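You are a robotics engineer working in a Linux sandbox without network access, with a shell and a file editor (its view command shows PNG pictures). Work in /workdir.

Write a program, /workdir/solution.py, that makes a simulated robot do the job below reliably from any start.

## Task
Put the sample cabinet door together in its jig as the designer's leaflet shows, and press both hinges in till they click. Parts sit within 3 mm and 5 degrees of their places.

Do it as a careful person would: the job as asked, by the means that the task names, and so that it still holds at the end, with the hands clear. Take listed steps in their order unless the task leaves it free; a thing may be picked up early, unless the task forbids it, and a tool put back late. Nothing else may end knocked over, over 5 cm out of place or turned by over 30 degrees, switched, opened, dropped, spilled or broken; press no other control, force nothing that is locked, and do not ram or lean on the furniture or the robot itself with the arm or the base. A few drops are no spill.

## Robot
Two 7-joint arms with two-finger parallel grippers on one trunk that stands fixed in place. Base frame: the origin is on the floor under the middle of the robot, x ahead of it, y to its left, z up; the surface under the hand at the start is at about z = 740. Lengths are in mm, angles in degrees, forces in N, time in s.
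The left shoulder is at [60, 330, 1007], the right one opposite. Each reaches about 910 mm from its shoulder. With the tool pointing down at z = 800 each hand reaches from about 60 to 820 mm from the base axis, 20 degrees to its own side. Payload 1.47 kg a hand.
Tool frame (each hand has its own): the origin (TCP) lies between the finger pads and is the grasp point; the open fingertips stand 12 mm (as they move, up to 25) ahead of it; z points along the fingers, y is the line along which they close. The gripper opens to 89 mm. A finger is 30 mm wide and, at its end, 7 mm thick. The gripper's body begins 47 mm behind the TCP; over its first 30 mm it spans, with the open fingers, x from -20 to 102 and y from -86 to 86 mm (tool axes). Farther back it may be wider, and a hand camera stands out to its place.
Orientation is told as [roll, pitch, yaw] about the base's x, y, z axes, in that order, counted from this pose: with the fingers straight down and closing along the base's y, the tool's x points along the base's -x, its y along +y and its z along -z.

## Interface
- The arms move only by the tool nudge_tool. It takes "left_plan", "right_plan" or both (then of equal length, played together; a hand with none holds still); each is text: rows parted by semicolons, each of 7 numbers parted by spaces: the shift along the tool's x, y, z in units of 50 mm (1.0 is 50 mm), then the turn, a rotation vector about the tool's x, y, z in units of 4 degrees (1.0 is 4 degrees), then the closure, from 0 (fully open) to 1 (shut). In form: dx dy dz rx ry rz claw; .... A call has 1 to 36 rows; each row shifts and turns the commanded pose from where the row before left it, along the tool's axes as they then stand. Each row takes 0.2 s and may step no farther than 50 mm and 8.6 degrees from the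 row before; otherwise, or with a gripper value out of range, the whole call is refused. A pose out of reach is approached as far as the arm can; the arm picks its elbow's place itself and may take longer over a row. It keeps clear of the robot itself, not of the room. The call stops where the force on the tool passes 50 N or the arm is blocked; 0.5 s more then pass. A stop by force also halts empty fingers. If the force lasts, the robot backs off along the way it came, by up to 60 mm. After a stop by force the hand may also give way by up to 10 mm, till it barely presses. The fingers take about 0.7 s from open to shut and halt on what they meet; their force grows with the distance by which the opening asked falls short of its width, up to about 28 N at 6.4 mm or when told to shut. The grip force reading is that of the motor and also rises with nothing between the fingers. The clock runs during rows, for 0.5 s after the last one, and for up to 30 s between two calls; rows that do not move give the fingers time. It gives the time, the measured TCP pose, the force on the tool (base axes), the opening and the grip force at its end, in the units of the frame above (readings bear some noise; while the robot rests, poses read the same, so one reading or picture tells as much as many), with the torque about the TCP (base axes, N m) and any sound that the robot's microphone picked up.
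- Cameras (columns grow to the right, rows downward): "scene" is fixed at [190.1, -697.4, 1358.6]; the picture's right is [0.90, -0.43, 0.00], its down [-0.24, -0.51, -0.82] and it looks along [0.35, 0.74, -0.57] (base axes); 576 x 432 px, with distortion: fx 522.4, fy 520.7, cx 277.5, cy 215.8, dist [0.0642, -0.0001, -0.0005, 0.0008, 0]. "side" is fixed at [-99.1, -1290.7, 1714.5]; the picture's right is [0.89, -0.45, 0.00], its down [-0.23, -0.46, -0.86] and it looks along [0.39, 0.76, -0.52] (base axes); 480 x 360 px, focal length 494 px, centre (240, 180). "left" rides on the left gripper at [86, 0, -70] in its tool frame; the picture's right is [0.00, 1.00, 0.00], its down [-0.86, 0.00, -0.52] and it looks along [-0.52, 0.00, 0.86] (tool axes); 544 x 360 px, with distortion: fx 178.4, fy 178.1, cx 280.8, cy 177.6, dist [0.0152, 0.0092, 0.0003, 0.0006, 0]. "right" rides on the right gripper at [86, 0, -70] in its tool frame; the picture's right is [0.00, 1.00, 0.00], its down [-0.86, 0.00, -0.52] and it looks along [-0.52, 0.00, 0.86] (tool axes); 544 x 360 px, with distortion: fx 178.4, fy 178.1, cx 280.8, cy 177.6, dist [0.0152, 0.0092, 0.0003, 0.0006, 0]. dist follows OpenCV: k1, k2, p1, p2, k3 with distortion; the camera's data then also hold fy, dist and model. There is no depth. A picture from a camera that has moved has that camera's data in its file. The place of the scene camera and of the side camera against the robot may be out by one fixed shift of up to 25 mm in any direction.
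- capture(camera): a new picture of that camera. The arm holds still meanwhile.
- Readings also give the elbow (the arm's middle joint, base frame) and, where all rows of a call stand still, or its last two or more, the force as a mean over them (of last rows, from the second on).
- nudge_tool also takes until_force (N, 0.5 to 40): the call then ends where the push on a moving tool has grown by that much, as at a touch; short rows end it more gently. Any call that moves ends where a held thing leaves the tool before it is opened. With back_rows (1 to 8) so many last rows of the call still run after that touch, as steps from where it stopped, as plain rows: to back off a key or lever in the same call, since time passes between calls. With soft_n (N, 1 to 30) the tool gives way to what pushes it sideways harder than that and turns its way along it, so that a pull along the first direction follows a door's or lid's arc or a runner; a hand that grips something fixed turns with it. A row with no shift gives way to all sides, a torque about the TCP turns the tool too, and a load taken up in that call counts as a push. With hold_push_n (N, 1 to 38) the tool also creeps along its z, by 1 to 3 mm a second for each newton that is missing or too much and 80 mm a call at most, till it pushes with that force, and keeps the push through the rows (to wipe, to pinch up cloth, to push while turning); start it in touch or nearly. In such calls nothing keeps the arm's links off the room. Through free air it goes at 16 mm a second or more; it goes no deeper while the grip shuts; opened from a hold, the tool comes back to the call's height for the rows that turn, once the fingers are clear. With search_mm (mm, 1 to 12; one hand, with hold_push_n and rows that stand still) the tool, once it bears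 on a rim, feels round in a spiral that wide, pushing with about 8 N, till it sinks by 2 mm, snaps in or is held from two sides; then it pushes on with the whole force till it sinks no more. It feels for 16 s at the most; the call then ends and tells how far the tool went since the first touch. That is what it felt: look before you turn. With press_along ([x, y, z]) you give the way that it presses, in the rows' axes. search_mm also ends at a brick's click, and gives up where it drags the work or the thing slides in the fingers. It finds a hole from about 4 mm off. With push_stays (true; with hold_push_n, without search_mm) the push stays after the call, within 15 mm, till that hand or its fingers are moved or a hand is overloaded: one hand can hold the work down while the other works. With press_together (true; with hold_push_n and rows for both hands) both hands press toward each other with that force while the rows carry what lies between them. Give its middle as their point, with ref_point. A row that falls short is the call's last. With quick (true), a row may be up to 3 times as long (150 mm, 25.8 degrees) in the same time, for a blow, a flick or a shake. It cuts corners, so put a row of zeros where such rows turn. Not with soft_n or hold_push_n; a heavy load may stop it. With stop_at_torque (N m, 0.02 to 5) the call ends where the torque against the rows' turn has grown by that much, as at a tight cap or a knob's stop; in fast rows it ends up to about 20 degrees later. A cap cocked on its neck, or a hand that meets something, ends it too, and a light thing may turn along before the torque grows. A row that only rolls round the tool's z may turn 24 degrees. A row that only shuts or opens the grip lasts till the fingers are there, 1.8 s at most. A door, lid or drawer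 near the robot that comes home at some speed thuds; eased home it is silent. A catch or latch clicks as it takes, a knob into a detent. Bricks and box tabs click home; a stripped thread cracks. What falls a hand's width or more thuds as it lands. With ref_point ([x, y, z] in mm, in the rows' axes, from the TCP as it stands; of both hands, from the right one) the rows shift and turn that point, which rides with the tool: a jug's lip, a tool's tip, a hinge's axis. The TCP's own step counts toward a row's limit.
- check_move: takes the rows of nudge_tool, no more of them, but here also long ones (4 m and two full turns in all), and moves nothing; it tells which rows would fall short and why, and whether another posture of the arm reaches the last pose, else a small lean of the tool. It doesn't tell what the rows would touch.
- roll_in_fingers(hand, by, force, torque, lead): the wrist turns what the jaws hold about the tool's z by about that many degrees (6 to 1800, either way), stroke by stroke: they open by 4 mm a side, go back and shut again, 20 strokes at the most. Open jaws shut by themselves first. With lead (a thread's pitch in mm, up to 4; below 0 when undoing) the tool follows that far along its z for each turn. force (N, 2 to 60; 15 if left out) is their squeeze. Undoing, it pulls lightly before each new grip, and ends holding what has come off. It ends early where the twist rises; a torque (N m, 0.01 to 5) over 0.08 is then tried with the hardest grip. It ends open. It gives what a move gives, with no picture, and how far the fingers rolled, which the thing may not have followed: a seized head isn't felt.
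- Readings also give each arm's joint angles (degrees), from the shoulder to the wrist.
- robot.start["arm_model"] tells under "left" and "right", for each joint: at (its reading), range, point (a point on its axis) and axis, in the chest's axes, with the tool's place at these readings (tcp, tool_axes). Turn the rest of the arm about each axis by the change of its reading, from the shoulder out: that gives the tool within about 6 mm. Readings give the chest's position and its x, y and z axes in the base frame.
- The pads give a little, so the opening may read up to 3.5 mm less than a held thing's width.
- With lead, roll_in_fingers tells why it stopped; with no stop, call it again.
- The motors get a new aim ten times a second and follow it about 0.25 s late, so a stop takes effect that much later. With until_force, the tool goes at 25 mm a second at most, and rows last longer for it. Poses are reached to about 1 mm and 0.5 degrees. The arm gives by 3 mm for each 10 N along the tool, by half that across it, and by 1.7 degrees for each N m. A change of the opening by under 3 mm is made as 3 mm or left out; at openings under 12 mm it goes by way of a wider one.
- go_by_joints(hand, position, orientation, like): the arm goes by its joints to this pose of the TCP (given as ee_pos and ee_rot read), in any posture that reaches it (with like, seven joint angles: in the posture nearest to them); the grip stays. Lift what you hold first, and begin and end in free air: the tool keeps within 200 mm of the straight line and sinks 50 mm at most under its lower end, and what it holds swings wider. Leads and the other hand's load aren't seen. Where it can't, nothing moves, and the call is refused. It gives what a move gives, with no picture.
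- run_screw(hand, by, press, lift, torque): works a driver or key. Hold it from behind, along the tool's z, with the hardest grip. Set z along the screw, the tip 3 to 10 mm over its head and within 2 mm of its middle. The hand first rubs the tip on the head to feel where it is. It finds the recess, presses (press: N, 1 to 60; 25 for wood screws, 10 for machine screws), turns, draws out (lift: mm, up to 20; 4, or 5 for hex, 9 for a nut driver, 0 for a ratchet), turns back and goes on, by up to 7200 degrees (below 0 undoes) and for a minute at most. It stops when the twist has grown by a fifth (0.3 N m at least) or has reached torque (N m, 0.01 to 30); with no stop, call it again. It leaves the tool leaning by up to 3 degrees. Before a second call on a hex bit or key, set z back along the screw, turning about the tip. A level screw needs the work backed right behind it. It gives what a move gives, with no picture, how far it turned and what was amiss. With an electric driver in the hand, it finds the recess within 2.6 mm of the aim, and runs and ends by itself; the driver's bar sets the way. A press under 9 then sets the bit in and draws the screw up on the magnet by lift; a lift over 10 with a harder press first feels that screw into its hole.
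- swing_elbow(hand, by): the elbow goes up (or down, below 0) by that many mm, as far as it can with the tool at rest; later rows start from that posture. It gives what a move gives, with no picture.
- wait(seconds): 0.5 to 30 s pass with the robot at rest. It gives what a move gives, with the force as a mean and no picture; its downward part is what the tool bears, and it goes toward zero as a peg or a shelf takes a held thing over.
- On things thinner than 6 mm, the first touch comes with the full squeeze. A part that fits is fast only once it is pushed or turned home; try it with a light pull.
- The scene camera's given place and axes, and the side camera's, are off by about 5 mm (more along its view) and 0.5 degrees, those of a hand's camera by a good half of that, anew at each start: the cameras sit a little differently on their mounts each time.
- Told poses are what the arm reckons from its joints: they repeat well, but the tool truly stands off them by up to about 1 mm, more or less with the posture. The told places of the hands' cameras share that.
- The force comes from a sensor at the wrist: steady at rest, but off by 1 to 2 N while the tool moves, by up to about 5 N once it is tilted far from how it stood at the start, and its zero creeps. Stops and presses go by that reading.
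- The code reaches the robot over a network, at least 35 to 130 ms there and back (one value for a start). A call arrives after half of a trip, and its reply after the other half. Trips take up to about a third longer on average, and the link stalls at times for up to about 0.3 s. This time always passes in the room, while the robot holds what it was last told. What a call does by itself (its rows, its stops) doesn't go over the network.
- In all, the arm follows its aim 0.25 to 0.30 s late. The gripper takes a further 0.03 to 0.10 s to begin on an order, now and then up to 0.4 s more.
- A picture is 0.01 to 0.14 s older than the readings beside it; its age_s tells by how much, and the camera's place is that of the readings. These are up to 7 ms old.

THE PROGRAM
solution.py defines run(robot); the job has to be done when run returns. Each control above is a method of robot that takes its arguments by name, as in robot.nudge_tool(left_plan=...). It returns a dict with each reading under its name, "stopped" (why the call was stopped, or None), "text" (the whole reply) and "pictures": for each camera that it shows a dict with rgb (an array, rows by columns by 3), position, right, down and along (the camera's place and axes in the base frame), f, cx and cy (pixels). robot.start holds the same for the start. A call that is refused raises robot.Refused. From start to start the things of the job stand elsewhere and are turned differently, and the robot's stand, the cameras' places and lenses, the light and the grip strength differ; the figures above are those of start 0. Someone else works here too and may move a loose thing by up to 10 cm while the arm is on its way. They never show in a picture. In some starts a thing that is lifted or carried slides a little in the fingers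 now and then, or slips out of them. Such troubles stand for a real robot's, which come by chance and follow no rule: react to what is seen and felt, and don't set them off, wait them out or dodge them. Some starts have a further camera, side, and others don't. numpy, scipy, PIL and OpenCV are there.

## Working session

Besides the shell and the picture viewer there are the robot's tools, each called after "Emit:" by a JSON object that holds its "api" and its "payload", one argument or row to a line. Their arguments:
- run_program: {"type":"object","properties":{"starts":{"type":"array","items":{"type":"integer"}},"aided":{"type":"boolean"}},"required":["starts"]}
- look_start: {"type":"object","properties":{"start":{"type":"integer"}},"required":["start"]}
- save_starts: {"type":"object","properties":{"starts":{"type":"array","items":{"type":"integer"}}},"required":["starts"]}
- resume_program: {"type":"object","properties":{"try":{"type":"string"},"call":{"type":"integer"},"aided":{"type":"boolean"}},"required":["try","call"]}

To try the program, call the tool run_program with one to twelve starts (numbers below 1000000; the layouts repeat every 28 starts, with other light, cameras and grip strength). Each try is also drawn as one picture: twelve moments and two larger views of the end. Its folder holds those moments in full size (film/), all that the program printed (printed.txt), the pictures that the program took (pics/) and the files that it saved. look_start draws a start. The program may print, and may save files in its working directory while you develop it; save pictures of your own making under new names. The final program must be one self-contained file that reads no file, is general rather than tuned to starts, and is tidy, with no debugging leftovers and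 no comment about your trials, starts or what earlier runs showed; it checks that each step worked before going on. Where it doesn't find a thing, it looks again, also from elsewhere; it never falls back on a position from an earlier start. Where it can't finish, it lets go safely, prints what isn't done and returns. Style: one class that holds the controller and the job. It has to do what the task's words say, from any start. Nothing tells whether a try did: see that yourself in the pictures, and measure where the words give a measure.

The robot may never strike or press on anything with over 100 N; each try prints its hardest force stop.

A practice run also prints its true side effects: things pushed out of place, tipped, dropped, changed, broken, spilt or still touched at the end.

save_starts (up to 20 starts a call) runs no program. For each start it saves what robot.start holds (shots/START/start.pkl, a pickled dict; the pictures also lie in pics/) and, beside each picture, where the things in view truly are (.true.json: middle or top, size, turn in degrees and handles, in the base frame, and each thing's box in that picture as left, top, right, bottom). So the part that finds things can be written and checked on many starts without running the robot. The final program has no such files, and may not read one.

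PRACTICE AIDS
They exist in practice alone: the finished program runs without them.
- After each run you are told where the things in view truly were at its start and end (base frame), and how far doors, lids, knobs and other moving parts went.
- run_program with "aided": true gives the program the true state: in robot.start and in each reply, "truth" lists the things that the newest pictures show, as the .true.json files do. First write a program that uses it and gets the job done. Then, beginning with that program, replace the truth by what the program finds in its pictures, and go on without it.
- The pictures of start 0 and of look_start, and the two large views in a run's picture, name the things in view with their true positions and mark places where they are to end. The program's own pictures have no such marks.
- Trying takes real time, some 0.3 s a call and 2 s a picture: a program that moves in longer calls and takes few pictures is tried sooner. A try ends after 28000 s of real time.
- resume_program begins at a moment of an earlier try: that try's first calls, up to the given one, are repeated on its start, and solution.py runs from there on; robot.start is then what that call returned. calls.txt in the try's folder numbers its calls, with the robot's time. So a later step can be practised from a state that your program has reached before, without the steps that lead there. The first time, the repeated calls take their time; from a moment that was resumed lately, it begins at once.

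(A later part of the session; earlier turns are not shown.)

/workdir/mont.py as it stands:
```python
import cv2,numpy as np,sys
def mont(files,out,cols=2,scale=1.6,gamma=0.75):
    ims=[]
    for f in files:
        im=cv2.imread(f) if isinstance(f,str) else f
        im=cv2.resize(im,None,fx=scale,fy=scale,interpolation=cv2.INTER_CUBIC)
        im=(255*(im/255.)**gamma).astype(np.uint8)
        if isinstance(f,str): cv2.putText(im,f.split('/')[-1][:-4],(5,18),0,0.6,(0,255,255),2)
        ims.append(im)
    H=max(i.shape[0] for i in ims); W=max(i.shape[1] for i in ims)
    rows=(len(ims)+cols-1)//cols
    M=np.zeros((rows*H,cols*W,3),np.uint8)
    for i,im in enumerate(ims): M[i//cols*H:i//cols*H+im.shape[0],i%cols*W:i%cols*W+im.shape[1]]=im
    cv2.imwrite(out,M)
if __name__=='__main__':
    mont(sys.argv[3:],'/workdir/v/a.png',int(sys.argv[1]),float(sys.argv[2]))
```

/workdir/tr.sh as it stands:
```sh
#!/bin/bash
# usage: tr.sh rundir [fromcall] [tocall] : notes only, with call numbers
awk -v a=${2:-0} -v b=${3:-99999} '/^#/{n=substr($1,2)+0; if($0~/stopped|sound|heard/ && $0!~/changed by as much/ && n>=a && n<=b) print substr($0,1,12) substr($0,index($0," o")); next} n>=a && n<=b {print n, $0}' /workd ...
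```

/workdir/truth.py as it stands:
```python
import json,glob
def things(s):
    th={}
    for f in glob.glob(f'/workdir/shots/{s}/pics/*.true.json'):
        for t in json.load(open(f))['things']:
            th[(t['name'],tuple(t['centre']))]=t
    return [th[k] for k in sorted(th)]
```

```bash
cd /workdir && awk '/^#/{n=substr($1,2)+0} n>=165 && n<=200' runs/022_start4/trace.txt | cut -c1-260; ls runs/022_start4 | head -100 | tr '\n' ' '
```

```text
#165 t270/338 nudge left {'until_force': 10.0} p[515.0, 134.7, 833.9] F[0.6, 0.8, 1.5] M[-0.15, 0.11, 0.02] o8.0
   > feel 1.50 1.27 [0.  0.6 0.2] [0.   0.52] False
#166 t271/339 nudge left {'until_force': 10.0} p[515.2, 134.6, 832.0] F[0.7, 0.7, 2.0] M[-0.18, 0.1, 0.03] o8.0
   > feel -0.80 -0.53 [0.1 0.5 0.7] [0.   0.52] False
#167 t272/341 nudge left {'until_force': 10.0} p[515.4, 134.7, 831.6] F[-0.1, 2.1, 5.0] M[-0.36, 0.18, 0.08] o8.0
   > feel -3.10 -0.83 [-0.7  1.9  3.7] [0.   0.52] False
   > left -0.83
#168 t274/343 nudge left  p[515.2, 134.7, 831.5] F[0.5, 0.4, 1.3] M[-0.12, 0.08, 0.02] o19.9
#169 t276/345 nudge left  p[514.3, 124.5, 884.2] F[0.6, 0.4, 1.1] M[-0.11, 0.09, 0.04] o19.9
#170 capture left
   > seated 0.88
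== checkpoint 170 ['the cream slat of row 1']
   > plan left slat the cream slat of row 1 5.02 [3.88 0.01 1.12] 0 8.00 [ 0.    0.34 -0.94  0.   27.99 26.97] [-1. -1.]
#171 t279/350 go_by left  p[607.9, -2.5, 1022.3] F[1.3, -0.7, 1.2] M[0.07, 0.26, 0.06] o19.9 [ 30  14   8 101 -38  43 109] dq 1
#172 t281/351 go_by left  p[600.0, 331.8, 869.7] F[0.7, 0.4, 0.9] M[-0.09, 0.11, 0.04] o19.9 [  4  21   4 107 -26  57 113] dq 1
#173 capture left
   > pick 40.00 0.97 [ 0.22 -0.56  0.31] -0.03
#174 t283/353 nudge left {'until_force': 6} p[600.9, 344.6, 833.2] F[0.9, 0.1, 1.4] M[-0.09, 0.13, 0.04] o19.9
#175 capture left
   > pick 0 0.94 [ 0.3  -0.44  0.11] -0.02
#176 t286/356 nudge left {'until_force': 6} p[600.8, 358.2, 794.7] F[0.6, 0.4, 1.6] M[-0.13, 0.1, 0.03] o19.9
#177 t287/357 nudge left  p[600.8, 358.1, 794.8] F[0.6, 0.2, 1.7] M[-0.1, 0.1, 0.04] o8.0
#178 t290/360 nudge left {'until_force': 12} p[600.5, 357.7, 855.4] F[0.7, 0.4, 1.5] M[-0.13, 0.11, 0.03] o0.0 stopped in row 12 (left hand): the held thing left the tool; the commanded pose is now the measured one
   > left inf
#179 t291/361 nudge left  p[600.6, 357.7, 855.3] F[0.7, 0.4, 1.3] M[-0.12, 0.11, 0.03] o19.9
#180 t293/362 nudge left  p[599.2, 340.6, 899.9] F[0.6, 0.3, 1.1] M[-0.11, 0.08, 0.03] o19.9
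   > SETBACK
#181 t295/363 nudge left  p[599.3, 340.9, 900.0] F[0.6, 0.4, 1.3] M[-0.12, 0.09, 0.02] o88.9
#182 t298/365 go_by left  p[611.6, 179.9, 1084.8] F[1.0, 0.1, 1.9] M[-0.1, 0.22, 0.04] o88.9 [ 24  13   0  86 -25  77   6] dq 3
#183 t301/368 go_by left  p[522.8, 85.0, 999.0] F[-0.1, 0.2, 0.2] M[-0.03, -0.02, 0.0] o88.9 [  25    9    3  100    0   71 -122] dq 3
#184 capture left
#185 t302/370 nudge left  p[522.3, 85.1, 1015.2] F[-0.1, 0.0, 0.2] M[-0.01, -0.02, 0.0] o88.9
#186 t304/371 go_by left  p[473.0, 154.1, 1135.8] F[0.2, -0.7, 0.3] M[0.08, 0.03, 0.01] o88.9 [ 25 -14  -2 108   2  75 -68] dq 1
#187 t306/372 go_by left  p[515.2, 188.7, 959.9] F[0.3, 0.2, 0.2] M[-0.03, 0.05, 0.0] o88.9 [ 22   2  -5 116   0  62 -73] dq 5
#188 capture left
#189 t307/374 nudge left  p[514.8, 189.0, 1008.4] F[-0.1, 0.3, 0.0] M[-0.05, -0.02, 0.0] o88.9
#190 t309/375 go_by left  p[448.5, 292.4, 998.6] F[0.2, -0.2, 0.6] M[0.04, 0.06, 0.01] o88.9 [ -2 -28   7 143   5  50 -18] dq 1
#191 t310/376 go_by left  p[448.4, 292.4, 939.0] F[0.2, -0.3, 0.8] M[0.03, 0.05, 0.01] o88.9 [ -2 -24   7 150   5  39 -19] dq 1
#192 capture left
#193 t312/379 go_by left  p[448.9, 292.5, 999.9] F[0.4, -0.3, 0.5] M[0.04, 0.07, 0.01] o88.9 [ -2 -28   6 143   5  50 -18] dq 0
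#194 t314/380 go_by left  p[490.1, 177.7, 1080.7] F[0.2, -0.2, 1.0] M[0.03, 0.06, 0.01] o88.9 [ 15 -14   6 117  -5  65  47] dq 1
#195 t317/381 go_by left  p[492.3, 59.9, 1152.2] F[0.6, -0.1, 1.2] M[-0.01, 0.13, 0.0] o88.9 [ 27  -1  12  91 -14  80 113] dq 7
#196 t318/382 go_by left  p[514.8, 81.2, 960.6] F[-0.5, 0.1, 0.3] M[-0.01, -0.07, 0.01] o88.9 [ 29  10   0 106   0  64 119] dq 0
#197 capture left
#198 t320/385 nudge left  p[514.8, 81.2, 1007.9] F[0.0, 0.4, 0.4] M[-0.06, 0.0, 0.01] o88.9
#199 t322/386 go_by left  p[329.8, 260.2, 1079.6] F[0.0, 0.0, 0.3] M[0.0, 0.0, 0.01] o88.9 [ 13 -39   1 132   0  87 104] dq 1
#200 t323/387 nudge right  p[329.9, -260.0, 1080.1] F[0.0, -0.6, -0.5] M[0.08, 0.0, 0.0] o88.9
calls.txt ck027.pkl ck068.pkl ck101.pkl ck135.pkl ck170.pkl ck220.pkl ck246.pkl ck271.pkl ck302.pkl ck393.pkl ck403.pkl ck430.pkl ck520.pkl ck604.pkl ck687.pkl ck724.pkl film film.png im000.npy im001.npy im002.npy im003.npy im004.npy im005.npy im006.npy im007.npy im008.npy im009.npy im010.npy im011.npy im012.npy im013.npy im014.npy im015.npy im016.npy im017.npy im018.npy im019.npy im020.npy im021.npy im022.npy im023.npy im024.npy im025.npy im026.npy im027.npy im028.npy im029.npy im030.npy im031.npy im032.npy im033.npy im034.npy im035.npy im036.npy im037.npy im038.npy im039.npy im040.npy im041.npy im042.npy im043.npy im044.npy im045.npy im046.npy im047.npy im048.npy im049.npy im050.npy im051.npy im052.npy im053.npy im054.npy im055.npy im056.npy im057.npy im058.npy im059.npy im060.npy im061.npy im062.npy im063.npy im064.npy im065.npy n029_examine.jpg n029_examine.pkl n031_examine.jpg n031_examine.pkl n033_examine.jpg n033_examine.pkl n035_examine.jpg n035_examine.pkl n040_pick.jpg n040_pick.pkl n042_pick.jpg n042_pick.pkl n049_grip1.jpg n049_grip1.pkl n053_grip2.jpg 
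```

```bash
cd /workdir && W=200 ./tr.sh 022_start21 | grep -v "feel\|press " | cut -c1-190 | head -220
```

```text
29 stock [('hinge stile', ([495., 69., 773.]), ([0., 0.])), ('slat', ([485., 379., 769.]), ([1., 1.])), ('slat', ([539., 379., 769.]), ([-1., -1.])), ('slat', ([593., 380., 769.]), ([1., 1.]
29 == checkpoint 29 ['the middle rail', 'the left end rail', 'the right end rail']
31 examine -1 0.83 [0.63 0. ]
34 examine 1 0.80 [0.63 -0.97]
37 examine -1 0.83 [1.63 -0.97]
37 early hinge 7.55 7.06
41 examine -1 0.87 [0. 0.]
45 examine 1 0.86 [0. -1.]
48 examine -1 0.88 [0. -1.]
51 examine 1 0.91 [0. -2.]
51 early hinge 9.08 10.40
55 examine -1 0.95 [-1.47 0.11]
55 plan right rail the right end rail 2.27 [1.77 0.04 0.45] 0 45.00 [0.87 -0. -0.5 -13.08 -0. -15.04] [-1.47 0.11]
59 pick 40.00 0.95 [-0.18 -0.14 0.52] -0.08
61 pick 0 0.96 [-0.13 -0.22 0.39] -0.03
64 -- refused go_by_joints it found no way there; nothing moved
66 -- refused go_by_joints it found no way there; nothing moved
70 grip1 0.77 [3.43 0.01 -0.81 -0.07 3.19 -0.01] T[0. 0.6 0.2] tilt 177/3
75 grip2 0.57 [2.46 -0.39 0.37 -0.21 3.5 -0.1 ] T[1.1 0. -1.7] tilt 177/3
75 sight 0.96 242 [-0.72 -0.35 -0.35] -0.01
77 grip1 0.81 [1.15 0.29 -0.88 0.01 -0.35 0.04] T[-0.3 0.4 -0.2] tilt 179/0
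77 sight 0.95 472 [-0.65 -0.28 -0.24] -0.05
86 left -0.06
89 seated 0.67
89 == checkpoint 89 ['the middle rail', 'the left end rail']
89 plan right rail the middle rail 4.38 [2.73 1. 0.65] 0 45.00 [0.98 0. 0.17 -19.46 0. -30.82] [0. 1.32]
96 pick 40.00 0.92 [0.23 0.72 1.59] -0.19
98 pick 0 0.92 [-0.09 1.1 2.08] -0.17
102 -- refused go_by_joints it found no way there; nothing moved
106 grip1 0.80 [-0.05 -0.12 3.48 -0.03 1.1 0.03] T[-0.1 0.1 0.1] tilt 1/1
113 grip2 0.90 [-1.29 0.28 1.59 0.16 1.17 0.1 ] T[1.2 0.1 -1. ] tilt 1/1
113 sight 0.95 173 [-0.63 -0.78 -0.39] -0.08
115 grip1 0.74 [1.08 0.01 1.92 -0. -0.51 0.01] T[-0.7 0.5 -0.1] tilt 0/0
115 sight 0.95 367 [-0.49 -0.45 -0.33] -0.12
125 left -0.43
128 seated 0.59
128 == checkpoint 128 ['the left end rail']
128 plan right rail the left end rail 9.28 [2.46 4.68 2.15] 0 45.00 [0.87 -0. -0.5 -18.48 -0. -15.04] [0. -2.41]
135 pick 40.00 0.90 [-0. 0.16 -0.37] -0.02
137 pick 0 0.89 [0. 0.14 -0.6 ] -0.03
145 grip1 0.58 [-3.11 0.26 3.67 -0.1 -2.75 0.02] T[0.1 0.7 -2.1] tilt 177/3
151 grip2 0.75 [-3.2 -0.54 2.92 -0.15 -2.87 0.21] T[0.5 1.4 -1.4] tilt 177/3
151 sight 0.95 152 [-0.42 -0.12 -0.77] 0.01
153 grip1 0.79 [0.54 0.49 -1.16 -0.11 0.09 0.09] T[-0.8 0.3 0.3] tilt 180/0
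153 sight 0.95 314 [-0.21 -0.06 -0.97] -0.02
163 left 0.16
166 seated 0.80
166 == checkpoint 166 ['the teal slat of row 1', 'the cream slat of row 1']
166 plan left slat the teal slat of row 1 5.30 [3.88 0.16 1.26] 0 8.00 [0. 0.34 -0.94 0. 27.99 26.97] [1. 1.]
171 pick 40.00 0.97 [0.59 -1.03 -0.63] 0.22
173 pick 0 0.97 [0.65 -1.45 -0.67] 0.14
179 grip1 0.55 [0.68 -1.08 -0. -0.03 0.03 -0.4 ] T[-0.4 1.9 0.5] tilt 0/0
179 sight 0.64 69 [-0.57 0.64 0.03] 0.03
181 grip1 0.58 [0.63 -1.64 -0.01 -0.07 0.01 -0.38] T[-0.3 2. 0.9] tilt 0/0
181 sight 0.67 135 [-0.59 0.48 0.05] 0.03
194 left -1.60
197 seated 0.97
197 == checkpoint 197 ['the cream slat of row 1']
197 plan left slat the cream slat of row 1 7.80 [4.74 0. 3.06] 0 8.00 [0. -0. -1. 0. 36.5 32.07] [-1. -1.]
200 pick 40.00 0.98 [0.53 -0.56 0.68] 0.11
202 pick 0 0.96 [0.26 0.53 0.49] -0.05
208 grip1 0.84 [0.04 1.18 -0.01 -0.01 -0.03 0.09] T[0.8 -0.5 -1.6] tilt 1/0
208 sight 0.71 76 [-1.05 -0.32 0.05] 0.00
210 grip1 0.93 [0.06 1.1 0.05 -0.07 -0.07 0.1 ] T[0.9 -0.6 -1.4] tilt 1/0
210 sight 0.75 151 [-1.1 -0.24 0.12] -0.00
225 grip1 0.05 [0. 0. 0. -0. 0. 0.] T[0.1 0.5 -4.1] tilt 2/0
231 grip1 0.05 [-0. 0. -0. 0. 0. 0.] T[0.4 0.6 -4.9] tilt 2/0
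238 grip1 0.05 [0. 0. 0. -0. -0. -0.] T[0.5 0.6 -4.6] tilt 3/0
244 grip1 0.05 [0. 0. 0. -0. -0. 0.] T[0. 0.2 -4.3] tilt 2/0
249 grip1 0.05 [-0. 0. 0. -0. -0. -0.] T[0.4 -0.1 -3.6] tilt 2/0
258 grip1 0.05 [0. 0. 0. 0. -0. -0.] T[-0. -0.3 -3.9] tilt 1/0
266 grip1 0.05 [0. 0. 0. -0. -0. -0.] T[1.2 -0.5 -3.3] tilt 2/1
270 left 2.55
273 seated 0.98
273 == checkpoint 273 ['the teal slat of row 2', 'the cream slat of row 2']
273 plan left slat the teal slat of row 2 2.08 [1.86 0.03 0.19] 0 8.00 [0. -0. -1. 0. 12.17 21.27] [1. 1.]
276 pick 40.00 0.92 [-0.03 -0.81 -0.8 ] -0.31
278 pick 0 0.92 [0.39 0.38 -0.55] -0.20
286 grip1 0.43 [0.02 -1.56 0.08 -0.07 -0. 0.08] T[0.6 1.6 0.3] tilt 0/0
286 sight 0.76 72 [-0.49 1.65 0.05] 0.04
288 grip1 0.43 [0.03 -1.49 0.01 -0. 0. 0.08] T[0.3 1.7 0.3] tilt 0/0
288 sight 0.76 138 [-0.36 1.5 0.06] 0.03
301 left -1.13
304 seated 0.97
304 == checkpoint 304 ['the cream slat of row 2']
304 plan left slat the cream slat of row 2 2.58 [2. 0. 0.58] 0 8.00 [-0. -0.17 -0.98 -0. 4.32 24.49] [-1. -1.]
307 pick 40.00 0.97 [0.14 -0.32 0.44] -0.04
309 pick 0 0.97 [0.13 -0.68 0.86] -0.08
315 grip1 0.86 [-0.06 0.88 0.08 0.03 -0.02 0.15] T[0.3 -1. -0.5] tilt 0/0
315 sight 0.82 51 [-0.34 0.97 0.04] -0.03
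317 grip1 0.83 [-0.06 -0.45 0.07 0.02 -0.03 0.16] T[0.9 1.1 -0.8] tilt 0/0
317 sight 0.88 110 [-0.31 1.18 0.1 ] -0.03
329 left -0.79
332 seated 0.97
332 == checkpoint 332 ['the teal slat of row 3', 'the cream slat of row 3']
332 plan left slat the cream slat of row 3 2.17 [1.86 0.01 0.29] 0 8.00 [-0. -0. -1. -0. 12.17 21.27] [-1. -1.]
336 pick 40.00 0.96 [0.25 -0.59 0.65] -0.05
338 pick 0 0.96 [0.32 -0.71 1.1 ] 0.03
339 left inf
339 SETBACK
391 jig moved [-0.3 0.15 0.28 -0. -0. -0. ] [0.75 0.75]
391 in seat the teal slat of row 3 0.00
391 in seat the cream slat of row 3 0.00
391 stock [('hinge stile', ([494., 69., 772.]), ([0., 0.])), ('slat', ([539., 379., 769.]), ([-2., -2.])), ('slat', ([755., 379., 770.]), ([2., 2.])), ('hinge', ([555., -31., 757.]), ([1.63,
391 == checkpoint 391 ['the teal slat of row 3', 'the cream slat of row 3']
391 early hinge 7.54 7.49
391 early hinge 8.97 9.03
391 plan left slat the cream slat of row 3 2.41 [2. 0.01 0.4 ] 0 8.00 [0. -0.17 -0.98 0. 4.32 24.49] [-2. -2.]
401 pick 40.00 0.98 [-0.04 -0.01 -0.46] 0.05
403 pick 0 0.98 [0.05 -0.42 0.92] 0.11
407 left inf
413 SETBACK
458 jig moved [0.26 -0.03 -0.54 -0. 0. 0. ] [0.79 0.79]
458 in seat the teal slat of row 3 0.00
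458 in seat the cream slat of row 3 0.00
458 stock [('hinge stile', ([495., 69., 772.]), ([0., 0.])), ('slat', ([539., 378., 770.]), ([-1., -1.])), ('slat', ([755., 380., 770.]), ([3., 3.])), ('hinge', ([555., -29., 756.]), ([1.63,
458 == checkpoint 458 ['the teal slat of row 3', 'the cream slat of row 3']
458 early hinge 7.55 7.51
458 early hinge 8.99 9.05
458 plan left slat the teal slat of row 3 1.84 [1.47 0.2 0.18] 0 8.00 [-0. -0. -1. -0. 0. 21.27] [3. 3.]
466 pick 40.00 0.94 [1.13 1.7 -0.68] 0.03
468 pick 0 0.85 [0.43 -0.36 1.27] -0.03
473 grip1 0.60 [0.06 0.5 -0.06 0.02 -0. 0.08] T[0.8 -0. -1.7] tilt 0/0
473 sight 0.74 66 [0.04 0.5 0.06] 0.02
475 grip1 0.73 [0.09 3.25 -0.03 0.02 -0.16 0.15] T[0.6 -3.2 -1.8] tilt 0/0
475 sight 0.72 131 [-0.01 0.49 0.15] 0.01
484 left 1.08
487 seated 0.99
487 == checkpoint 487 ['the cream slat of row 3']
487 plan left slat the cream slat of row 3 2.13 [1.47 0. 0.66] 0 8.00 [-0. -0. -1. -0. 0. 21.27] [-1. -1.]
490 pick 40.00 0.96 [0.15 -0.22 0.1 ] 0.40
492 pick 0 0.95 [0.21 -0.4 0.75] 0.39
499 grip1 0.84 [0.05 -0.41 -0.04 0.05 -0.02 0.09] T[0.2 0.3 -2.5] tilt 0/0
499 sight 0.87 66 [0.17 0.34 0.03] -0.03
501 grip1 0.89 [0.07 -0.47 -0.03 0.03 -0.12 0.12] T[0.7 0.7 -2.4] tilt 0/0
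501 sight 0.82 132 [0.16 0.18 0.15] -0.06
510 left 1.74
513 seated 0.99
513 == checkpoint 513 ['the hinge stile']
513 plan left hinge stile the hinge stile 1.35 [1.16 0. 0.19] 0 22.00 [-0. -0. -1. -0. 0. 16.86] [0. 0.]
518 pick 40.00 1.00 [-0.14 -0.35 1.01] -0.13
520 pick 0 0.99 [-0.21 -0.68 1.28] -0.15
526 grip1 1.03 [-0.06 0.03 -5.65 0.3 -0.01 0.16] T[0.5 1.7 -3.1] tilt 0/0
531 grip2 0.99 [0.4 1.23 -6.62 0.01 -0.21 0.17] T[0.5 0.2 -1.4] tilt 0/0
531 sight 0.00 0 [0. 0. 0.] 0.00
533 grip1 1.05 [0.07 -0. 1.46 0.18 0.02 0.01] T[-0.1 0.1 -2.3] tilt 0/0
533 sight 0.00 0 [0. 0. 0.] 0.00
542 left 1.71
545 seated 0.98
545 == checkpoint 545 ['the left hinge', 'the right hinge']
545 plan right hinge None 7.12 [1.58 0.1 5.45] 0.00 32.00 [-1. 0. 0. 22.65 6. 0. ] [1.63 -0.97]
551 pick 40.00 0.67 [0.74 -2.29 -0. ] 0.51
553 pick 0 0.34 [0.51 -2.03 2.71] -0.72
553 left inf
553 SETBACK
597 jig moved [0.12 -0.04 -0.21 -0. 0. -0. ] [0.68 0.68]
597 in seat the left hinge 0.01
597 in seat the right hinge 0.00
597 stock [('hinge', ([789., -34., 756.]), ([0., -2.])), ('hinge', ([588., 12., 756.]), ([0., 0.]))]
597 == checkpoint 597 ['the left hinge', 'the right hinge']
597 early hinge 9.00 9.00
602 examine -1 0.69 [1. 0.]
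604 examine -1 0.68 [2. 0.]
604 early hinge 13.39 10.48
604 plan right hinge None 9.00 [1.78 1.19 6.03] 0.00 32.00 [-1. 0. -0. 20.65 12. -0. ] [0. -2.]
610 pick 40.00 0.88 [-0.35 -1.45 0. ] -0.32
612 pick 0 0.86 [-0.17 -1.3 0. ] -0.33
620 grip1 0.74 [-3.15 -3.66 0.03 -0.03 -0.04 -0.01] T[-3.9 1.8 3. ] tilt 90/90
622 grip1 0.71 [-2.62 -2.49 -0. -0.03 -0.03 -0. ] T[-5.6 3.1 5.1] tilt 90/90
625 left -4.74
628 staged 0.75
628 == checkpoint 628 ['the left hinge', 'the right hinge']
628 plan right hinge None 11.52 [2.37 1.46 7.69] 0.00 32.00 [-1. 0. -0. 23.65 10. -0. ] [2. 0.]
633 pick 40.00 0.78 [1.05 -0.05 0. ] 0.99
635 pick 0 0.76 [1.23 -0.55 0. ] 1.40
636 left inf
636 SETBACK
680 jig moved [0.01 -0.03 -0.05 -0. 0. -0. ] [0.69 0.69]
680 in seat the left hinge 0.01
680 in seat the right hinge 0.00
680 stock [('hinge', ([588., 12., 756.]), ([2., 0.])), ('hinge', ([448., -22., 756.]), ([0., 0.]))]
680 == checkpoint 680 ['the left hinge', 'the right hinge']
680 early hinge 10.29 10.29
685 examine -1 0.83 [-1. 0.]
688 examine 1 0.82 [-1. 1.]
688 plan right hinge the right hinge 2.67 [1.75 0. 0.92] 8 14.00 [1. -0. 0. -22.06 -0. 10.67] [-1. 1.]
691 pick 40.00 0.97 [-0.11 -0.54 0. ] 0.93
693 pick 0 0.99 [-0.68 -1.1 0. ] 1.53
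702 grip1 0.70 [2.36 0.05 0.41 -0.01 -2.27 -0. ] T[-1.2 0.5 0.5] tilt 0/2
702 sight 1.00 102 [-0.34 0.15 0.15] -0.05
704 grip1 0.70 [1.73 0.04 0.58 -0. -1.69 0. ] T[-0.5 0.7 -0. ] tilt 0/2
704 sight 1.00 202 [-0.47 0.16 0.16] -0.09
708 left 0.28
711 == checkpoint 711 ['the left hinge', 'the right hinge']
#728 t1298/1 o0.0 heard: snap
729 pressed -0.36
729 == checkpoint 729 ['the left hinge']
729 plan left hinge None 10.95 [2.96 1.39 6.6 ] 0.00 32.00 [-1. 0. -0. 24.65 10. -0. ] [2. 0.]
737 pick 40.00 0.80 [0.75 -0.6 0. ] -0.09
739 pick 0 0.67 [0.73 -0.63 0. ] -0.95
745 grip1 0.45 [1.88 2.5 -0.08 -0.02 -0.01 -0. ] T[-0.3 1.3 -3. ] tilt 90/90
747 grip1 0.43 [1.12 1.95 -0.15 -0.02 -0.01 0. ] T[0.4 1.2 -1.8] tilt 89/90
749 left -0.59
752 staged 0.81
752 == checkpoint 752 ['the left hinge']
752 plan left hinge the left hinge 3.40 [1.75 0. 1.65] 8 14.00 [-1. -0. -0. 22.06 -0. -10.67] [2. 0.]
759 pick 40.00 0.89 [0.47 1.9 -0. ] -3.55
761 pick 0 0.89 [0.47 2.15 -0. ] -4.33
771 grip1 0.75 [-0.51 -0.04 -0.31 0. -0.52 0. ] T[-0.5 1.6 -0.2] tilt 0/1
771 sight 1.00 96 [-0.59 -0.99 0.15] 0.02
773 grip1 0.70 [0.66 0.03 -1.21 0. 1.1 0. ] T[0.9 1.8 -1.5] tilt 0/1
773 sight 1.00 190 [-0.75 -1.05 0.2 ] 0.04
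778 left -1.89
781 == checkpoint 781 ['the left hinge']
#801 t1406/1 o0.0 heard: snap
802 pressed 0.71
```

```bash
cd /workdir && awk '/^#/{n=substr($1,2)+0} (n>=332 && n<=342) || (n>=386 && n<=415) || (n>=628 && n<=638)' runs/022_start21/trace.txt | cut -c1-250
```

```text
#332 capture left
   > seated 0.97
== checkpoint 332 ['the teal slat of row 3', 'the cream slat of row 3']
   > plan left slat the cream slat of row 3 2.17 [1.86 0.01 0.29] 0 8.00 [-0.   -0.   -1.   -0.   12.17 21.27] [-1. -1.]
#333 t522/666 go_by left  p[613.9, -4.2, 993.3] F[-0.1, -0.2, 0.3] M[0.02, -0.03, -0.01] o20.1 [ 15  33  20  71  -2  72 -58] dq 0
#334 t523/667 go_by left  p[655.2, 374.2, 938.5] F[0.1, -0.5, 0.5] M[0.08, 0.01, 0.0] o20.1 [-17  22  10  96  11  57 -76] dq 0
#335 t525/668 go_by left  p[539.7, 390.6, 870.9] F[0.1, -0.2, 0.2] M[0.03, 0.01, -0.01] o20.1 [ -8  10   1 122   0  49 -97] dq 1
#336 capture left
   > pick 40.00 0.96 [ 0.25 -0.59  0.65] -0.05
#337 t528/670 nudge left {'until_force': 6} p[540.0, 390.0, 831.5] F[-0.1, -0.3, 0.4] M[0.03, -0.02, -0.01] o20.1
#338 capture left
   > pick 0 0.96 [ 0.32 -0.71  1.1 ] 0.03
#339 t530/673 nudge left {'until_force': 6} p[541.5, 391.4, 808.6] F[2.7, 2.2, -0.2] M[-0.11, 0.18, 0.22] o20.1 stopped in row 8 (left hand): the force on the tool changed by as much as was asked (hand on the other arm); the commanded pose now lies o
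   > left inf
   > SETBACK
#340 t533/674 nudge left  p[539.4, 388.9, 929.7] F[0.1, -0.1, 0.1] M[0.02, 0.0, -0.01] o20.1
#341 t534/675 nudge left  p[539.4, 388.8, 929.5] F[0.1, -0.1, 0.2] M[0.02, 0.0, -0.02] o88.9
#342 t537/677 go_by left  p[603.1, 253.9, 1075.9] F[-0.1, -0.5, 0.3] M[0.07, -0.03, 0.02] o88.9 [  -4    0    7  106   18   58 -104] dq 2
#386 t630/787 nudge right  p[550.0, 246.2, 878.3] F[-0.4, 0.2, 0.3] M[-0.03, 0.03, -0.01] o88.9
#387 t632/790 nudge right  p[550.0, 246.2, 878.3] F[-0.2, 0.1, 0.2] M[-0.02, 0.04, 0.0] o88.9
#388 t634/793 nudge right  p[550.0, 246.2, 878.3] F[-0.3, 0.1, 0.3] M[-0.03, 0.04, -0.01] o88.9
#389 t637/796 nudge right  p[550.0, 246.2, 878.3] F[-0.5, 0.2, 0.2] M[-0.03, 0.02, -0.01] o88.9
#390 t639/799 nudge right  p[550.0, 246.2, 878.3] F[-0.3, 0.3, 0.5] M[-0.04, 0.07, -0.03] o88.9
#391 t642/802 nudge right  p[550.0, 246.2, 878.3] F[-0.2, 0.2, 0.4] M[-0.03, 0.06, 0.0] o88.9
   > jig moved [-0.3   0.15  0.28 -0.   -0.   -0.  ] [0.75 0.75]
   > in seat the teal slat of row 3 0.00
   > in seat the cream slat of row 3 0.00
   > stock [('hinge stile', array([494.,  69., 772.]), array([0., 0.])), ('slat', array([539., 379., 769.]), array([-2., -2.])), ('slat', array([755., 379., 770.]), array([2., 2.])), ('hinge', array([555., -31., 757.]), array([ 1.63, -0.97])), ('hing
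== checkpoint 391 ['the teal slat of row 3', 'the cream slat of row 3']
   > early hinge 7.54 7.49
   > early hinge 8.97 9.03
   > plan left slat the cream slat of row 3 2.41 [2.   0.01 0.4 ] 0 8.00 [ 0.   -0.17 -0.98  0.    4.32 24.49] [-2. -2.]
#392 t672/857 nudge right  p[550.0, 246.2, 878.3] F[0.0, -0.1, 0.5] M[-0.01, 0.09, 0.02] o88.9
#393 t675/860 nudge right  p[550.0, 246.2, 878.3] F[-0.1, 0.0, 0.5] M[-0.01, 0.08, 0.03] o88.9
#394 t677/863 nudge right  p[550.0, 246.2, 878.3] F[-0.1, 0.1, 0.3] M[-0.02, 0.06, 0.01] o88.9
#395 t680/866 nudge right  p[550.0, 246.2, 878.3] F[-0.2, 0.2, 0.3] M[-0.03, 0.06, -0.01] o88.9
#396 t682/870 nudge left  p[330.1, 260.3, 1104.4] F[0.1, -0.3, 0.4] M[0.03, 0.02, 0.0] o88.9
#397 t684/871 nudge left  p[330.1, 260.0, 1104.4] F[0.1, -0.2, 0.1] M[0.02, 0.01, 0.0] o19.8
#398 t685/872 nudge left  p[329.9, 260.0, 1128.7] F[0.0, -0.2, 0.1] M[0.03, 0.0, 0.0] o19.8
#399 t688/873 go_by left  p[541.9, 409.0, 1017.6] F[-0.1, -0.5, -0.2] M[0.06, -0.02, 0.01] o19.8 [-10   1  -3 108   8  71  72] dq 2
#400 t689/874 go_by left  p[540.4, 397.4, 872.6] F[-0.2, -0.1, 0.3] M[0.02, -0.03, 0.0] o19.8 [-14  11   3 119  11  52  71] dq 1
#401 capture left
   > pick 40.00 0.98 [-0.04 -0.01 -0.46] 0.05
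#402 t691/876 nudge left {'until_force': 6} p[539.9, 389.4, 831.9] F[-0.1, -0.2, 0.2] M[0.02, -0.03, 0.0] o19.8
#403 capture left
   > pick 0 0.98 [ 0.05 -0.42  0.92] 0.11
#404 t694/879 nudge left {'until_force': 6} p[539.0, 382.2, 793.6] F[-0.2, -0.3, 0.3] M[0.04, -0.03, 0.0] o19.8
#405 t695/879 nudge left  p[539.4, 383.0, 793.8] F[0.1, -0.2, 0.3] M[-0.01, -0.03, 0.01] o8.0
#406 t698/882 nudge left {'until_force': 12} p[540.0, 382.0, 853.9] F[0.0, -0.2, -0.4] M[0.01, -0.01, -0.01] o8.0
#407 t699/883 nudge left  p[539.9, 382.0, 853.6] F[0.0, -0.3, -0.4] M[0.03, -0.01, 0.0] o8.0
   > left inf
#408 t701/886 nudge left  p[539.9, 382.0, 853.7] F[0.0, -0.2, -0.4] M[0.01, -0.02, -0.01] o8.0
#409 t702/887 nudge left  p[539.9, 382.0, 853.7] F[0.0, -0.2, -0.4] M[0.02, -0.01, 0.0] o8.0
#410 t703/888 go_by left  p[539.7, 383.5, 854.8] F[0.0, -0.3, -0.3] M[0.04, -0.01, -0.01] o8.0 [-13  12   3 121  12  49  72] dq 1
#411 t709/894 nudge left {'until_force': 3} p[540.0, 382.3, 800.9] F[0.0, -0.4, 1.0] M[-0.04, -0.03, -0.01] o8.0 stopped in row 30 (left hand): the force on the tool changed by as much as was asked; the commanded pose now lies on the row's line, as f
#412 t710/895 nudge left  p[538.7, 382.7, 800.8] F[0.0, -0.3, 0.1] M[0.04, -0.01, -0.01] o20.1
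#413 t712/896 nudge left  p[539.8, 390.9, 848.2] F[0.0, -0.2, 0.1] M[0.02, -0.02, -0.01] o20.1
   > SETBACK
#414 t714/897 nudge left  p[539.5, 390.6, 904.7] F[-0.1, -0.2, 0.0] M[0.02, -0.03, -0.01] o20.1
#415 t715/898 nudge left  p[539.6, 390.5, 904.5] F[-0.1, -0.1, 0.0] M[0.01, -0.02, -0.01] o88.9
#628 capture right
   > staged 0.75
== checkpoint 628 ['the left hinge', 'the right hinge']
   > plan right hinge None 11.52 [2.37 1.46 7.69] 0.00 32.00 [-1.    0.   -0.   23.65 10.   -0.  ] [2. 0.]
#629 t1135/1420 nudge right  p[439.9, -16.9, 810.4] F[-0.3, -0.3, 0.5] M[0.04, -0.03, 0.01] o55.5
#630 t1138/1423 go_by right  p[467.2, -39.5, 823.5] F[0.0, -0.6, 0.6] M[0.09, 0.06, 0.06] o55.5 [ 43  17   2 124 -48  44  12] dq 0
#631 t1142/1425 go_by right  p[503.2, 17.8, 877.0] F[0.0, -0.5, 0.1] M[0.03, 0.03, 0.07] o55.5 [ 46  16   5 127 -98  47 136] dq 0
#632 t1143/1426 go_by right  p[502.7, 17.3, 816.0] F[-0.3, -0.6, 0.4] M[0.04, 0.07, 0.09] o55.5 [  47   25    5  125 -104   49  145] dq 0
#633 capture right
   > pick 40.00 0.78 [ 1.05 -0.05  0.  ] 0.99
#634 t1146/1429 nudge right {'until_force': 6} p[537.8, 14.1, 796.4] F[-0.3, -0.6, 0.3] M[0.04, 0.03, 0.08] o55.5
#635 capture right
   > pick 0 0.76 [ 1.23 -0.55  0.  ] 1.40
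#636 t1148/1432 nudge right {'until_force': 6} p[566.3, 11.5, 780.9] F[-0.4, -0.5, 0.9] M[0.01, 0.07, 0.04] o55.5 stopped in row 11 (right hand): the force on the tool changed by as much as was asked; the commanded pose now lies on the row's line, as
   > left inf
   > SETBACK
#637 t1152/1434 nudge right  p[498.1, 15.9, 897.9] F[0.0, -0.3, 0.4] M[0.02, 0.07, 0.04] o55.5
#638 t1153/1435 nudge right  p[498.3, 15.9, 898.0] F[0.1, -0.4, 0.5] M[0.02, 0.09, 0.06] o88.5
```

```bash
cd /workdir && awk '/^#/{n=substr($1,2)+0} (n>=197 && n<=273)' runs/022_start21/trace.txt | cut -c1-200
```

```text
#197 capture left
   > seated 0.97
== checkpoint 197 ['the cream slat of row 1']
   > plan left slat the cream slat of row 1 7.80 [4.74 0.   3.06] 0 8.00 [ 0.   -0.   -1.    0.   36.5  32.07] [-1. -1.]
#198 t332/419 go_by left  p[648.2, 90.2, 1039.0] F[-0.3, -0.4, 0.0] M[0.05, -0.07, 0.01] o20.1 [  8  25  16  76   1  70 109] dq 1
#199 t333/420 go_by left  p[700.1, 416.0, 883.3] F[0.1, 0.0, 0.0] M[0.03, 0.01, -0.02] o20.1 [-8 39  0 76  0 65 83] dq 0
#200 capture left
   > pick 40.00 0.98 [ 0.53 -0.56  0.68] 0.11
#201 t336/423 nudge left {'until_force': 6} p[700.2, 414.5, 843.5] F[-0.1, -0.4, 0.2] M[0.04, -0.01, -0.01] o20.1
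#202 capture left
   > pick 0 0.96 [0.26 0.53 0.49] -0.05
#203 t339/425 nudge left {'until_force': 6} p[701.0, 416.1, 802.9] F[0.0, -0.3, 0.2] M[0.04, -0.01, 0.0] o20.1
#204 t340/426 nudge left  p[700.2, 415.1, 802.9] F[0.0, -0.3, 0.3] M[0.04, 0.0, 0.0] o8.0
#205 t343/429 nudge left {'until_force': 12} p[700.3, 414.7, 862.9] F[-0.3, -0.3, -0.3] M[0.06, -0.04, -0.01] o8.0
#206 t344/430 go_by left  p[701.1, 415.0, 923.5] F[0.2, -0.3, 0.2] M[0.04, 0.02, -0.01] o8.0 [-7 37 -1 72  0 70 82] dq 0
#207 t346/433 go_by left  p[616.1, 17.7, 1001.8] F[-0.2, -0.6, -0.2] M[0.09, -0.03, 0.0] o8.0 [ 14  38  26  62 -16  84 127] dq 3
#208 capture left
   > grip1 0.84 [ 0.04  1.18 -0.01 -0.01 -0.03  0.09] T[ 0.8 -0.5 -1.6] tilt 1/0
   > sight 0.71 76 [-1.05 -0.32  0.05] 0.00
#209 t349/436 nudge left {'until_force': 6} p[614.0, 16.9, 981.5] F[-0.1, -0.3, 0.2] M[0.05, -0.02, 0.0] o8.0
#210 capture left
   > grip1 0.93 [ 0.06  1.1   0.05 -0.07 -0.07  0.1 ] T[ 0.9 -0.6 -1.4] tilt 1/0
   > sight 0.75 151 [-1.1  -0.24  0.12] -0.00
#211 t350/438 nudge left {'until_force': 6} p[614.9, 16.5, 976.3] F[0.0, -0.3, 0.1] M[0.06, -0.01, 0.0] o8.0
#212 t353/441 nudge left {'until_force': 10.0} p[614.6, 16.2, 952.8] F[0.0, -0.5, 0.1] M[0.07, 0.0, -0.01] o8.0
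   > feel 113.00 113.90 [ 0.  -0.2  0. ] [0. 0.] False
#213 t354/443 nudge left {'until_force': 10.0} p[614.6, 16.3, 950.4] F[-0.1, -0.2, 0.1] M[0.03, 0.0, -0.02] o8.0
   > feel 110.70 111.50 [-0.1  0.1  0. ] [0. 0.] False
#214 t355/444 nudge left {'until_force': 10.0} p[614.6, 16.2, 947.9] F[0.1, -0.4, 0.2] M[0.06, 0.02, -0.01] o8.0
   > feel 108.40 109.00 [ 0.1 -0.1  0.1] [0. 0.] False
#215 t358/448 nudge left {'until_force': 10.0} p[614.6, 16.1, 923.5] F[-0.1, -0.4, 0.1] M[0.05, -0.01, -0.01] o8.0
   > feel 83.40 84.60 [-0.1 -0.1  0. ] [0. 0.] False
#216 t361/453 nudge left {'until_force': 10.0} p[614.9, 16.3, 898.5] F[0.1, -0.4, 0.2] M[0.06, 0.03, -0.02] o8.0
   > feel 58.40 59.60 [ 0.1 -0.1  0.1] [0. 0.] False
#217 t364/456 nudge left {'until_force': 10.0} p[614.3, 16.0, 874.1] F[-0.1, -0.3, -0.1] M[0.04, -0.03, -0.01] o8.0
   > feel 33.40 35.20 [-0.1  0.  -0.2] [0. 0.] False
#218 t368/461 nudge left {'until_force': 10.0} p[614.3, 16.8, 849.4] F[-0.1, -0.5, 0.2] M[0.04, -0.02, 0.0] o8.0
   > feel 8.40 10.50 [-0.1 -0.2  0.1] [0. 0.] False
#219 t369/462 nudge left {'until_force': 10.0} p[614.4, 16.6, 847.2] F[-0.1, -0.4, 0.3] M[0.02, -0.02, 0.0] o8.0
   > feel 6.10 8.37 [-0.1 -0.1  0.2] [0. 0.] False
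#220 t370/464 nudge left {'until_force': 10.0} p[615.0, 16.8, 846.4] F[-0.9, 0.9, 2.8] M[-0.17, -0.01, -0.07] o8.0
   > feel 3.80 7.82 [-0.9  1.2  2.7] [0. 0.] False
#221 t371/466 nudge left {'until_force': 10.0} p[614.7, 17.1, 845.2] F[-0.5, 0.9, 4.1] M[-0.33, -0.02, -0.04] o8.0
   > feel 1.50 6.82 [-0.5  1.2  4. ] [-0.32  0.42] False
#222 t371/467 nudge left {'until_force': 10.0} p[614.7, 17.0, 845.2] F[-0.5, 0.8, 4.1] M[-0.33, -0.02, -0.04] o8.0
   > feel 1.50 6.82 [-0.5  1.1  4. ] [-0.32  0.84] False
#223 t372/468 nudge left {'until_force': 10.0} p[614.7, 17.0, 845.2] F[-0.5, 0.8, 4.0] M[-0.33, -0.02, -0.03] o8.0
   > feel 1.50 6.82 [-0.5  1.1  3.9] [-0.32  1.23] False
#224 t374/470 nudge left  p[614.9, 17.2, 849.0] F[-0.5, -0.7, -0.2] M[0.11, -0.06, -0.01] o8.0
#225 capture left
   > grip1 0.05 [ 0.  0.  0. -0.  0.  0.] T[ 0.1  0.5 -4.1] tilt 2/0
#226 t375/473 nudge left {'until_force': 10.0} p[615.0, 17.8, 851.4] F[-0.7, -1.9, -0.2] M[0.0, 0.04, -0.03] o8.0
#227 t376/475 nudge left {'until_force': 10.0} p[615.3, 17.9, 846.3] F[-1.4, -2.6, 1.1] M[-0.03, 0.06, -0.05] o8.0
   > feel 4.82 7.60 [-1.4 -2.3  1. ] [-0.32  1.61] False
#228 t377/477 nudge left {'until_force': 10.0} p[615.4, 18.1, 845.3] F[-2.3, 0.7, 4.0] M[-0.23, 0.11, -0.08] o8.0
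   > feel 2.52 6.72 [-2.3  1.   3.9] [-0.8   0.81] False
#229 t378/478 nudge left {'until_force': 10.0} p[615.1, 18.2, 845.1] F[-0.5, -0.4, 3.1] M[-0.24, 0.01, -0.05] o8.0
   > feel 2.52 6.59 [-0.5 -0.1  3. ] [-1.6   1.16] False
#230 t379/480 nudge left  p[615.6, 18.0, 849.9] F[-0.5, -0.7, 0.0] M[0.02, 0.02, -0.02] o8.0
#231 capture left
   > grip1 0.05 [-0.  0. -0.  0.  0.  0.] T[ 0.4  0.6 -4.9] tilt 2/0
#232 t380/484 nudge left {'until_force': 10.0} p[612.9, 18.0, 852.2] F[2.6, -0.4, -0.7] M[0.01, -0.17, -0.05] o8.0
#233 t382/486 nudge left {'until_force': 10.0} p[613.1, 17.7, 846.9] F[3.5, -0.6, 1.3] M[0.06, -0.17, -0.05] o8.0
   > feel 4.59 8.07 [ 3.5 -0.3  1.2] [-1.6   1.16] False
#234 t383/488 nudge left {'until_force': 10.0} p[613.3, 18.1, 845.4] F[2.1, 0.6, 3.5] M[-0.17, -0.12, -0.09] o8.0
   > feel 2.29 6.82 [2.1 0.9 3.4] [-0.8   1.16] False
#235 t384/489 nudge left {'until_force': 10.0} p[613.9, 18.0, 845.2] F[1.5, 0.3, 3.2] M[-0.15, -0.1, -0.09] o8.0
   > feel 2.29 6.62 [1.5 0.6 3.1] [-0.07  1.48] False
#236 t384/491 nudge left {'until_force': 10.0} p[613.8, 18.0, 845.2] F[1.3, 0.3, 3.1] M[-0.16, -0.12, -0.07] o8.0
   > feel 2.29 6.62 [1.3 0.6 3. ] [0.45 1.48] False
#237 t386/493 nudge left  p[613.4, 17.8, 849.7] F[0.8, -0.6, -0.6] M[0.03, -0.06, -0.04] o8.0
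#238 capture left
   > grip1 0.05 [ 0.  0.  0. -0. -0. -0.] T[ 0.5  0.6 -4.6] tilt 3/0
#239 t387/496 nudge left {'until_force': 10.0} p[614.3, 17.9, 850.6] F[-0.2, -1.6, -1.2] M[0.05, 0.0, -0.2] o8.0
#240 t389/500 nudge left {'until_force': 10.0} p[614.8, 17.9, 845.9] F[-0.2, -0.1, 1.9] M[-0.03, 0.01, -0.25] o8.0
   > feel 4.62 7.13 [-0.2  0.2  1.8] [0.91 1.48] False
#241 t390/502 nudge left {'until_force': 10.0} p[614.9, 18.3, 844.7] F[-1.8, 1.7, 4.3] M[-0.29, 0.05, -0.24] o8.0
   > feel 2.32 6.25 [-1.8  2.   4.2] [0.91 1.48] False
#242 t391/503 nudge left {'until_force': 10.0} p[614.7, 18.2, 844.7] F[0.2, 0.0, 3.3] M[-0.27, -0.03, -0.23] o8.0
   > feel 2.32 6.25 [0.2 0.3 3.2] [0.28 2.17] False
#243 t392/506 nudge left  p[614.6, 18.5, 848.2] F[-0.1, -0.3, -0.1] M[0.05, 0.0, -0.04] o8.0
#244 capture left
   > grip1 0.05 [ 0.  0.  0. -0. -0.  0.] T[ 0.   0.2 -4.3] tilt 2/0
#245 t394/508 nudge left {'until_force': 10.0} p[614.9, 18.3, 849.7] F[-0.3, -2.1, -0.1] M[-0.02, 0.01, 0.12] o8.0
#246 t395/511 nudge left {'until_force': 10.0} p[614.9, 18.5, 845.1] F[-1.8, -1.9, 2.2] M[-0.06, 0.06, 0.16] o8.0
   > feel 4.25 6.33 [-1.8 -1.6  2.1] [0.28 2.17] False
#247 t396/513 nudge left {'until_force': 10.0} p[614.9, 18.7, 844.3] F[-0.7, -0.2, 3.4] M[-0.27, -0.04, 0.13] o8.0
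   > feel 1.95 5.72 [-0.7  0.1  3.3] [-0.35  1.61] False
#248 t397/515 nudge left  p[614.8, 18.8, 847.5] F[-0.2, -0.8, -0.2] M[0.03, 0.0, 0.0] o8.0
#249 capture left
   > grip1 0.05 [-0.  0.  0. -0. -0. -0.] T[ 0.4 -0.1 -3.6] tilt 2/0
#250 t398/518 nudge left {'until_force': 10.0} p[616.1, 18.1, 848.7] F[-1.3, -0.3, -0.1] M[0.05, 0.03, -0.06] o8.0
#251 t399/520 nudge left {'until_force': 10.0} p[615.7, 17.8, 844.9] F[-1.2, 0.0, 1.7] M[-0.13, 0.04, -0.05] o8.0
   > feel 3.72 6.07 [-1.2  0.3  1.6] [-0.35  1.61] False
#252 t400/521 nudge left {'until_force': 10.0} p[615.8, 17.8, 844.0] F[-2.5, 1.4, 4.6] M[-0.31, 0.08, -0.06] o8.0
   > feel 1.42 5.36 [-2.5  1.7  4.5] [-0.77  1.61] False
#253 t401/523 nudge left {'until_force': 10.0} p[615.5, 17.9, 843.9] F[-0.4, -0.3, 2.7] M[-0.31, -0.01, -0.04] o8.0
   > feel 1.42 5.32 [-0.4  0.   2.6] [-1.57  2.21] False
#254 t402/524 nudge left {'until_force': 10.0} p[615.4, 18.4, 842.9] F[-1.0, 0.6, 4.2] M[-0.37, 0.03, -0.06] o8.0
   > feel -0.88 4.39 [-1.   0.9  4.1] [-1.57  2.21] False
#255 t403/525 nudge left {'until_force': 10.0} p[615.4, 18.5, 842.5] F[-0.8, 0.2, 3.8] M[-0.38, 0.01, -0.06] o8.0
   > feel -0.88 3.99 [-0.8  0.5  3.7] [-1.92  2.52] False
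#256 t404/527 nudge left {'until_force': 10.0} p[615.4, 18.5, 842.5] F[-0.7, 0.1, 3.7] M[-0.36, 0.02, -0.05] o8.0
   > feel -0.88 3.99 [-0.7  0.4  3.6] [-2.2   2.52] False
#257 t405/529 nudge left  p[614.9, 19.0, 846.8] F[0.1, -0.3, -0.1] M[0.05, 0.01, -0.01] o8.0
#258 capture left
   > grip1 0.05 [ 0.  0.  0.  0. -0. -0.] T[-0.  -0.3 -3.9] tilt 1/0
#259 t407/532 nudge left {'until_force': 10.0} p[611.6, 18.9, 848.7] F[4.9, -1.7, -1.6] M[-0.01, -0.24, -0.05] o8.0
#260 t409/535 nudge left {'until_force': 10.0} p[611.9, 19.1, 845.3] F[4.6, -1.1, 1.1] M[0.03, -0.24, -0.18] o8.0
   > feel 1.99 6.66 [ 4.6 -0.8  1. ] [-2.2   2.52] False
#261 t410/536 nudge left {'until_force': 10.0} p[612.3, 19.0, 843.1] F[2.9, -0.1, 2.4] M[0.04, -0.18, -0.13] o8.0
   > feel -0.31 4.40 [2.9 0.2 2.3] [-1.4   2.25] False
#262 t411/538 nudge left {'until_force': 10.0} p[612.9, 18.6, 842.1] F[1.5, 1.1, 4.5] M[-0.2, -0.08, -0.14] o8.0
   > feel -2.61 3.72 [1.5 1.4 4.4] [-0.6   2.25] False
#263 t411/540 nudge left {'until_force': 10.0} p[613.0, 18.6, 842.0] F[1.5, 0.1, 4.2] M[-0.22, -0.08, -0.12] o8.0
   > feel -2.61 3.68 [1.5 0.4 4.1] [-0.07  2.74] False
#264 t412/541 nudge left {'until_force': 10.0} p[612.9, 18.6, 841.9] F[1.5, 0.0, 4.1] M[-0.22, -0.09, -0.11] o8.0
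   > feel -2.61 3.58 [1.5 0.3 4. ] [0.45 2.74] False
#265 t414/544 nudge left  p[612.6, 19.3, 846.0] F[0.7, -0.4, -0.5] M[0.04, -0.07, -0.04] o8.0
#266 capture left
   > grip1 0.05 [ 0.  0.  0. -0. -0. -0.] T[ 1.2 -0.5 -3.3] tilt 2/1
#267 t415/547 nudge left {'until_force': 10.0} p[614.5, 19.5, 848.0] F[-1.1, -2.9, -0.3] M[-0.05, 0.05, -0.17] o8.0
#268 t417/550 nudge left {'until_force': 10.0} p[615.0, 19.2, 843.8] F[-2.1, -2.3, 1.6] M[-0.07, 0.07, -0.22] o8.0
   > feel 1.58 5.09 [-2.1 -2.   1.5] [0.98 2.74] False
#269 t418/552 nudge left {'until_force': 10.0} p[615.0, 19.5, 841.8] F[-1.3, -1.7, 2.9] M[-0.31, 0.06, -0.2] o8.0
   > feel -0.72 3.35 [-1.3 -1.4  2.8] [0.24 2.04] False
#270 t419/554 nudge left {'until_force': 10.0} p[614.9, 20.1, 841.0] F[-0.9, -0.8, 4.1] M[-0.28, 0.03, -0.31] o8.0
   > feel -3.02 2.55 [-0.9 -0.5  4. ] [-0.21  1.55] False
   > left 2.55
#271 t420/556 nudge left  p[614.9, 20.2, 841.0] F[0.1, -0.4, 0.1] M[0.04, 0.0, -0.01] o20.1
#272 t423/559 nudge left  p[614.0, 19.7, 956.8] F[0.1, -0.3, 0.0] M[0.04, 0.01, -0.01] o20.1
#273 capture left
   > seated 0.98
== checkpoint 273 ['the teal slat of row 2', 'the cream slat of row 2']
   > plan left slat the teal slat of row 2 2.08 [1.86 0.03 0.19] 0 8.00 [ 0.   -0.   -1.    0.   12.17 21.27] [1. 1.]
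```

```bash
cd /workdir && python3 -c "
from truth import things
for t in things(21): print(t['name'], t['centre'], t.get('yaw'))
"; python3 mont.py 2 0.7 runs/022_start21/n633_pick.jpg runs/022_start21/n635_pick.jpg runs/022_start21/n551_pick.jpg runs/022_start21/n553_pick.jpg; grep -n "^63[4-8]" runs/022_start21/calls.txt | cut -c1-400
```

```text
barrel hinge [555.0, -29.0, 756.0] -15.0
barrel hinge [788.0, -35.0, 756.0] 82.0
beadboard slat [485.0, 380.0, 769.0] -90.0
beadboard slat [539.0, 380.0, 769.0] -90.0
beadboard slat [593.0, 380.0, 769.0] -90.0
beadboard slat [647.0, 380.0, 769.0] -90.0
beadboard slat [701.0, 380.0, 769.0] -90.0
beadboard slat [755.0, 380.0, 769.0] -90.0
door kit board [625.0, 70.0, 756.0] -90.0
end rail [515.0, -185.0, 780.0] -19.0
end rail [805.0, -200.0, 760.0] 2.0
hinge stile [495.0, 70.0, 771.0] -89.0
knob stile [600.0, 70.0, 771.0] -90.0
middle rail [687.0, -337.0, 757.0] -111.0
634:634 1145.5 s nudge_tool
635:635 1145.5 s capture
636:636 1148.3 s nudge_tool
637:637 1151.7 s nudge_tool
638:638 1152.9 s nudge_tool
```

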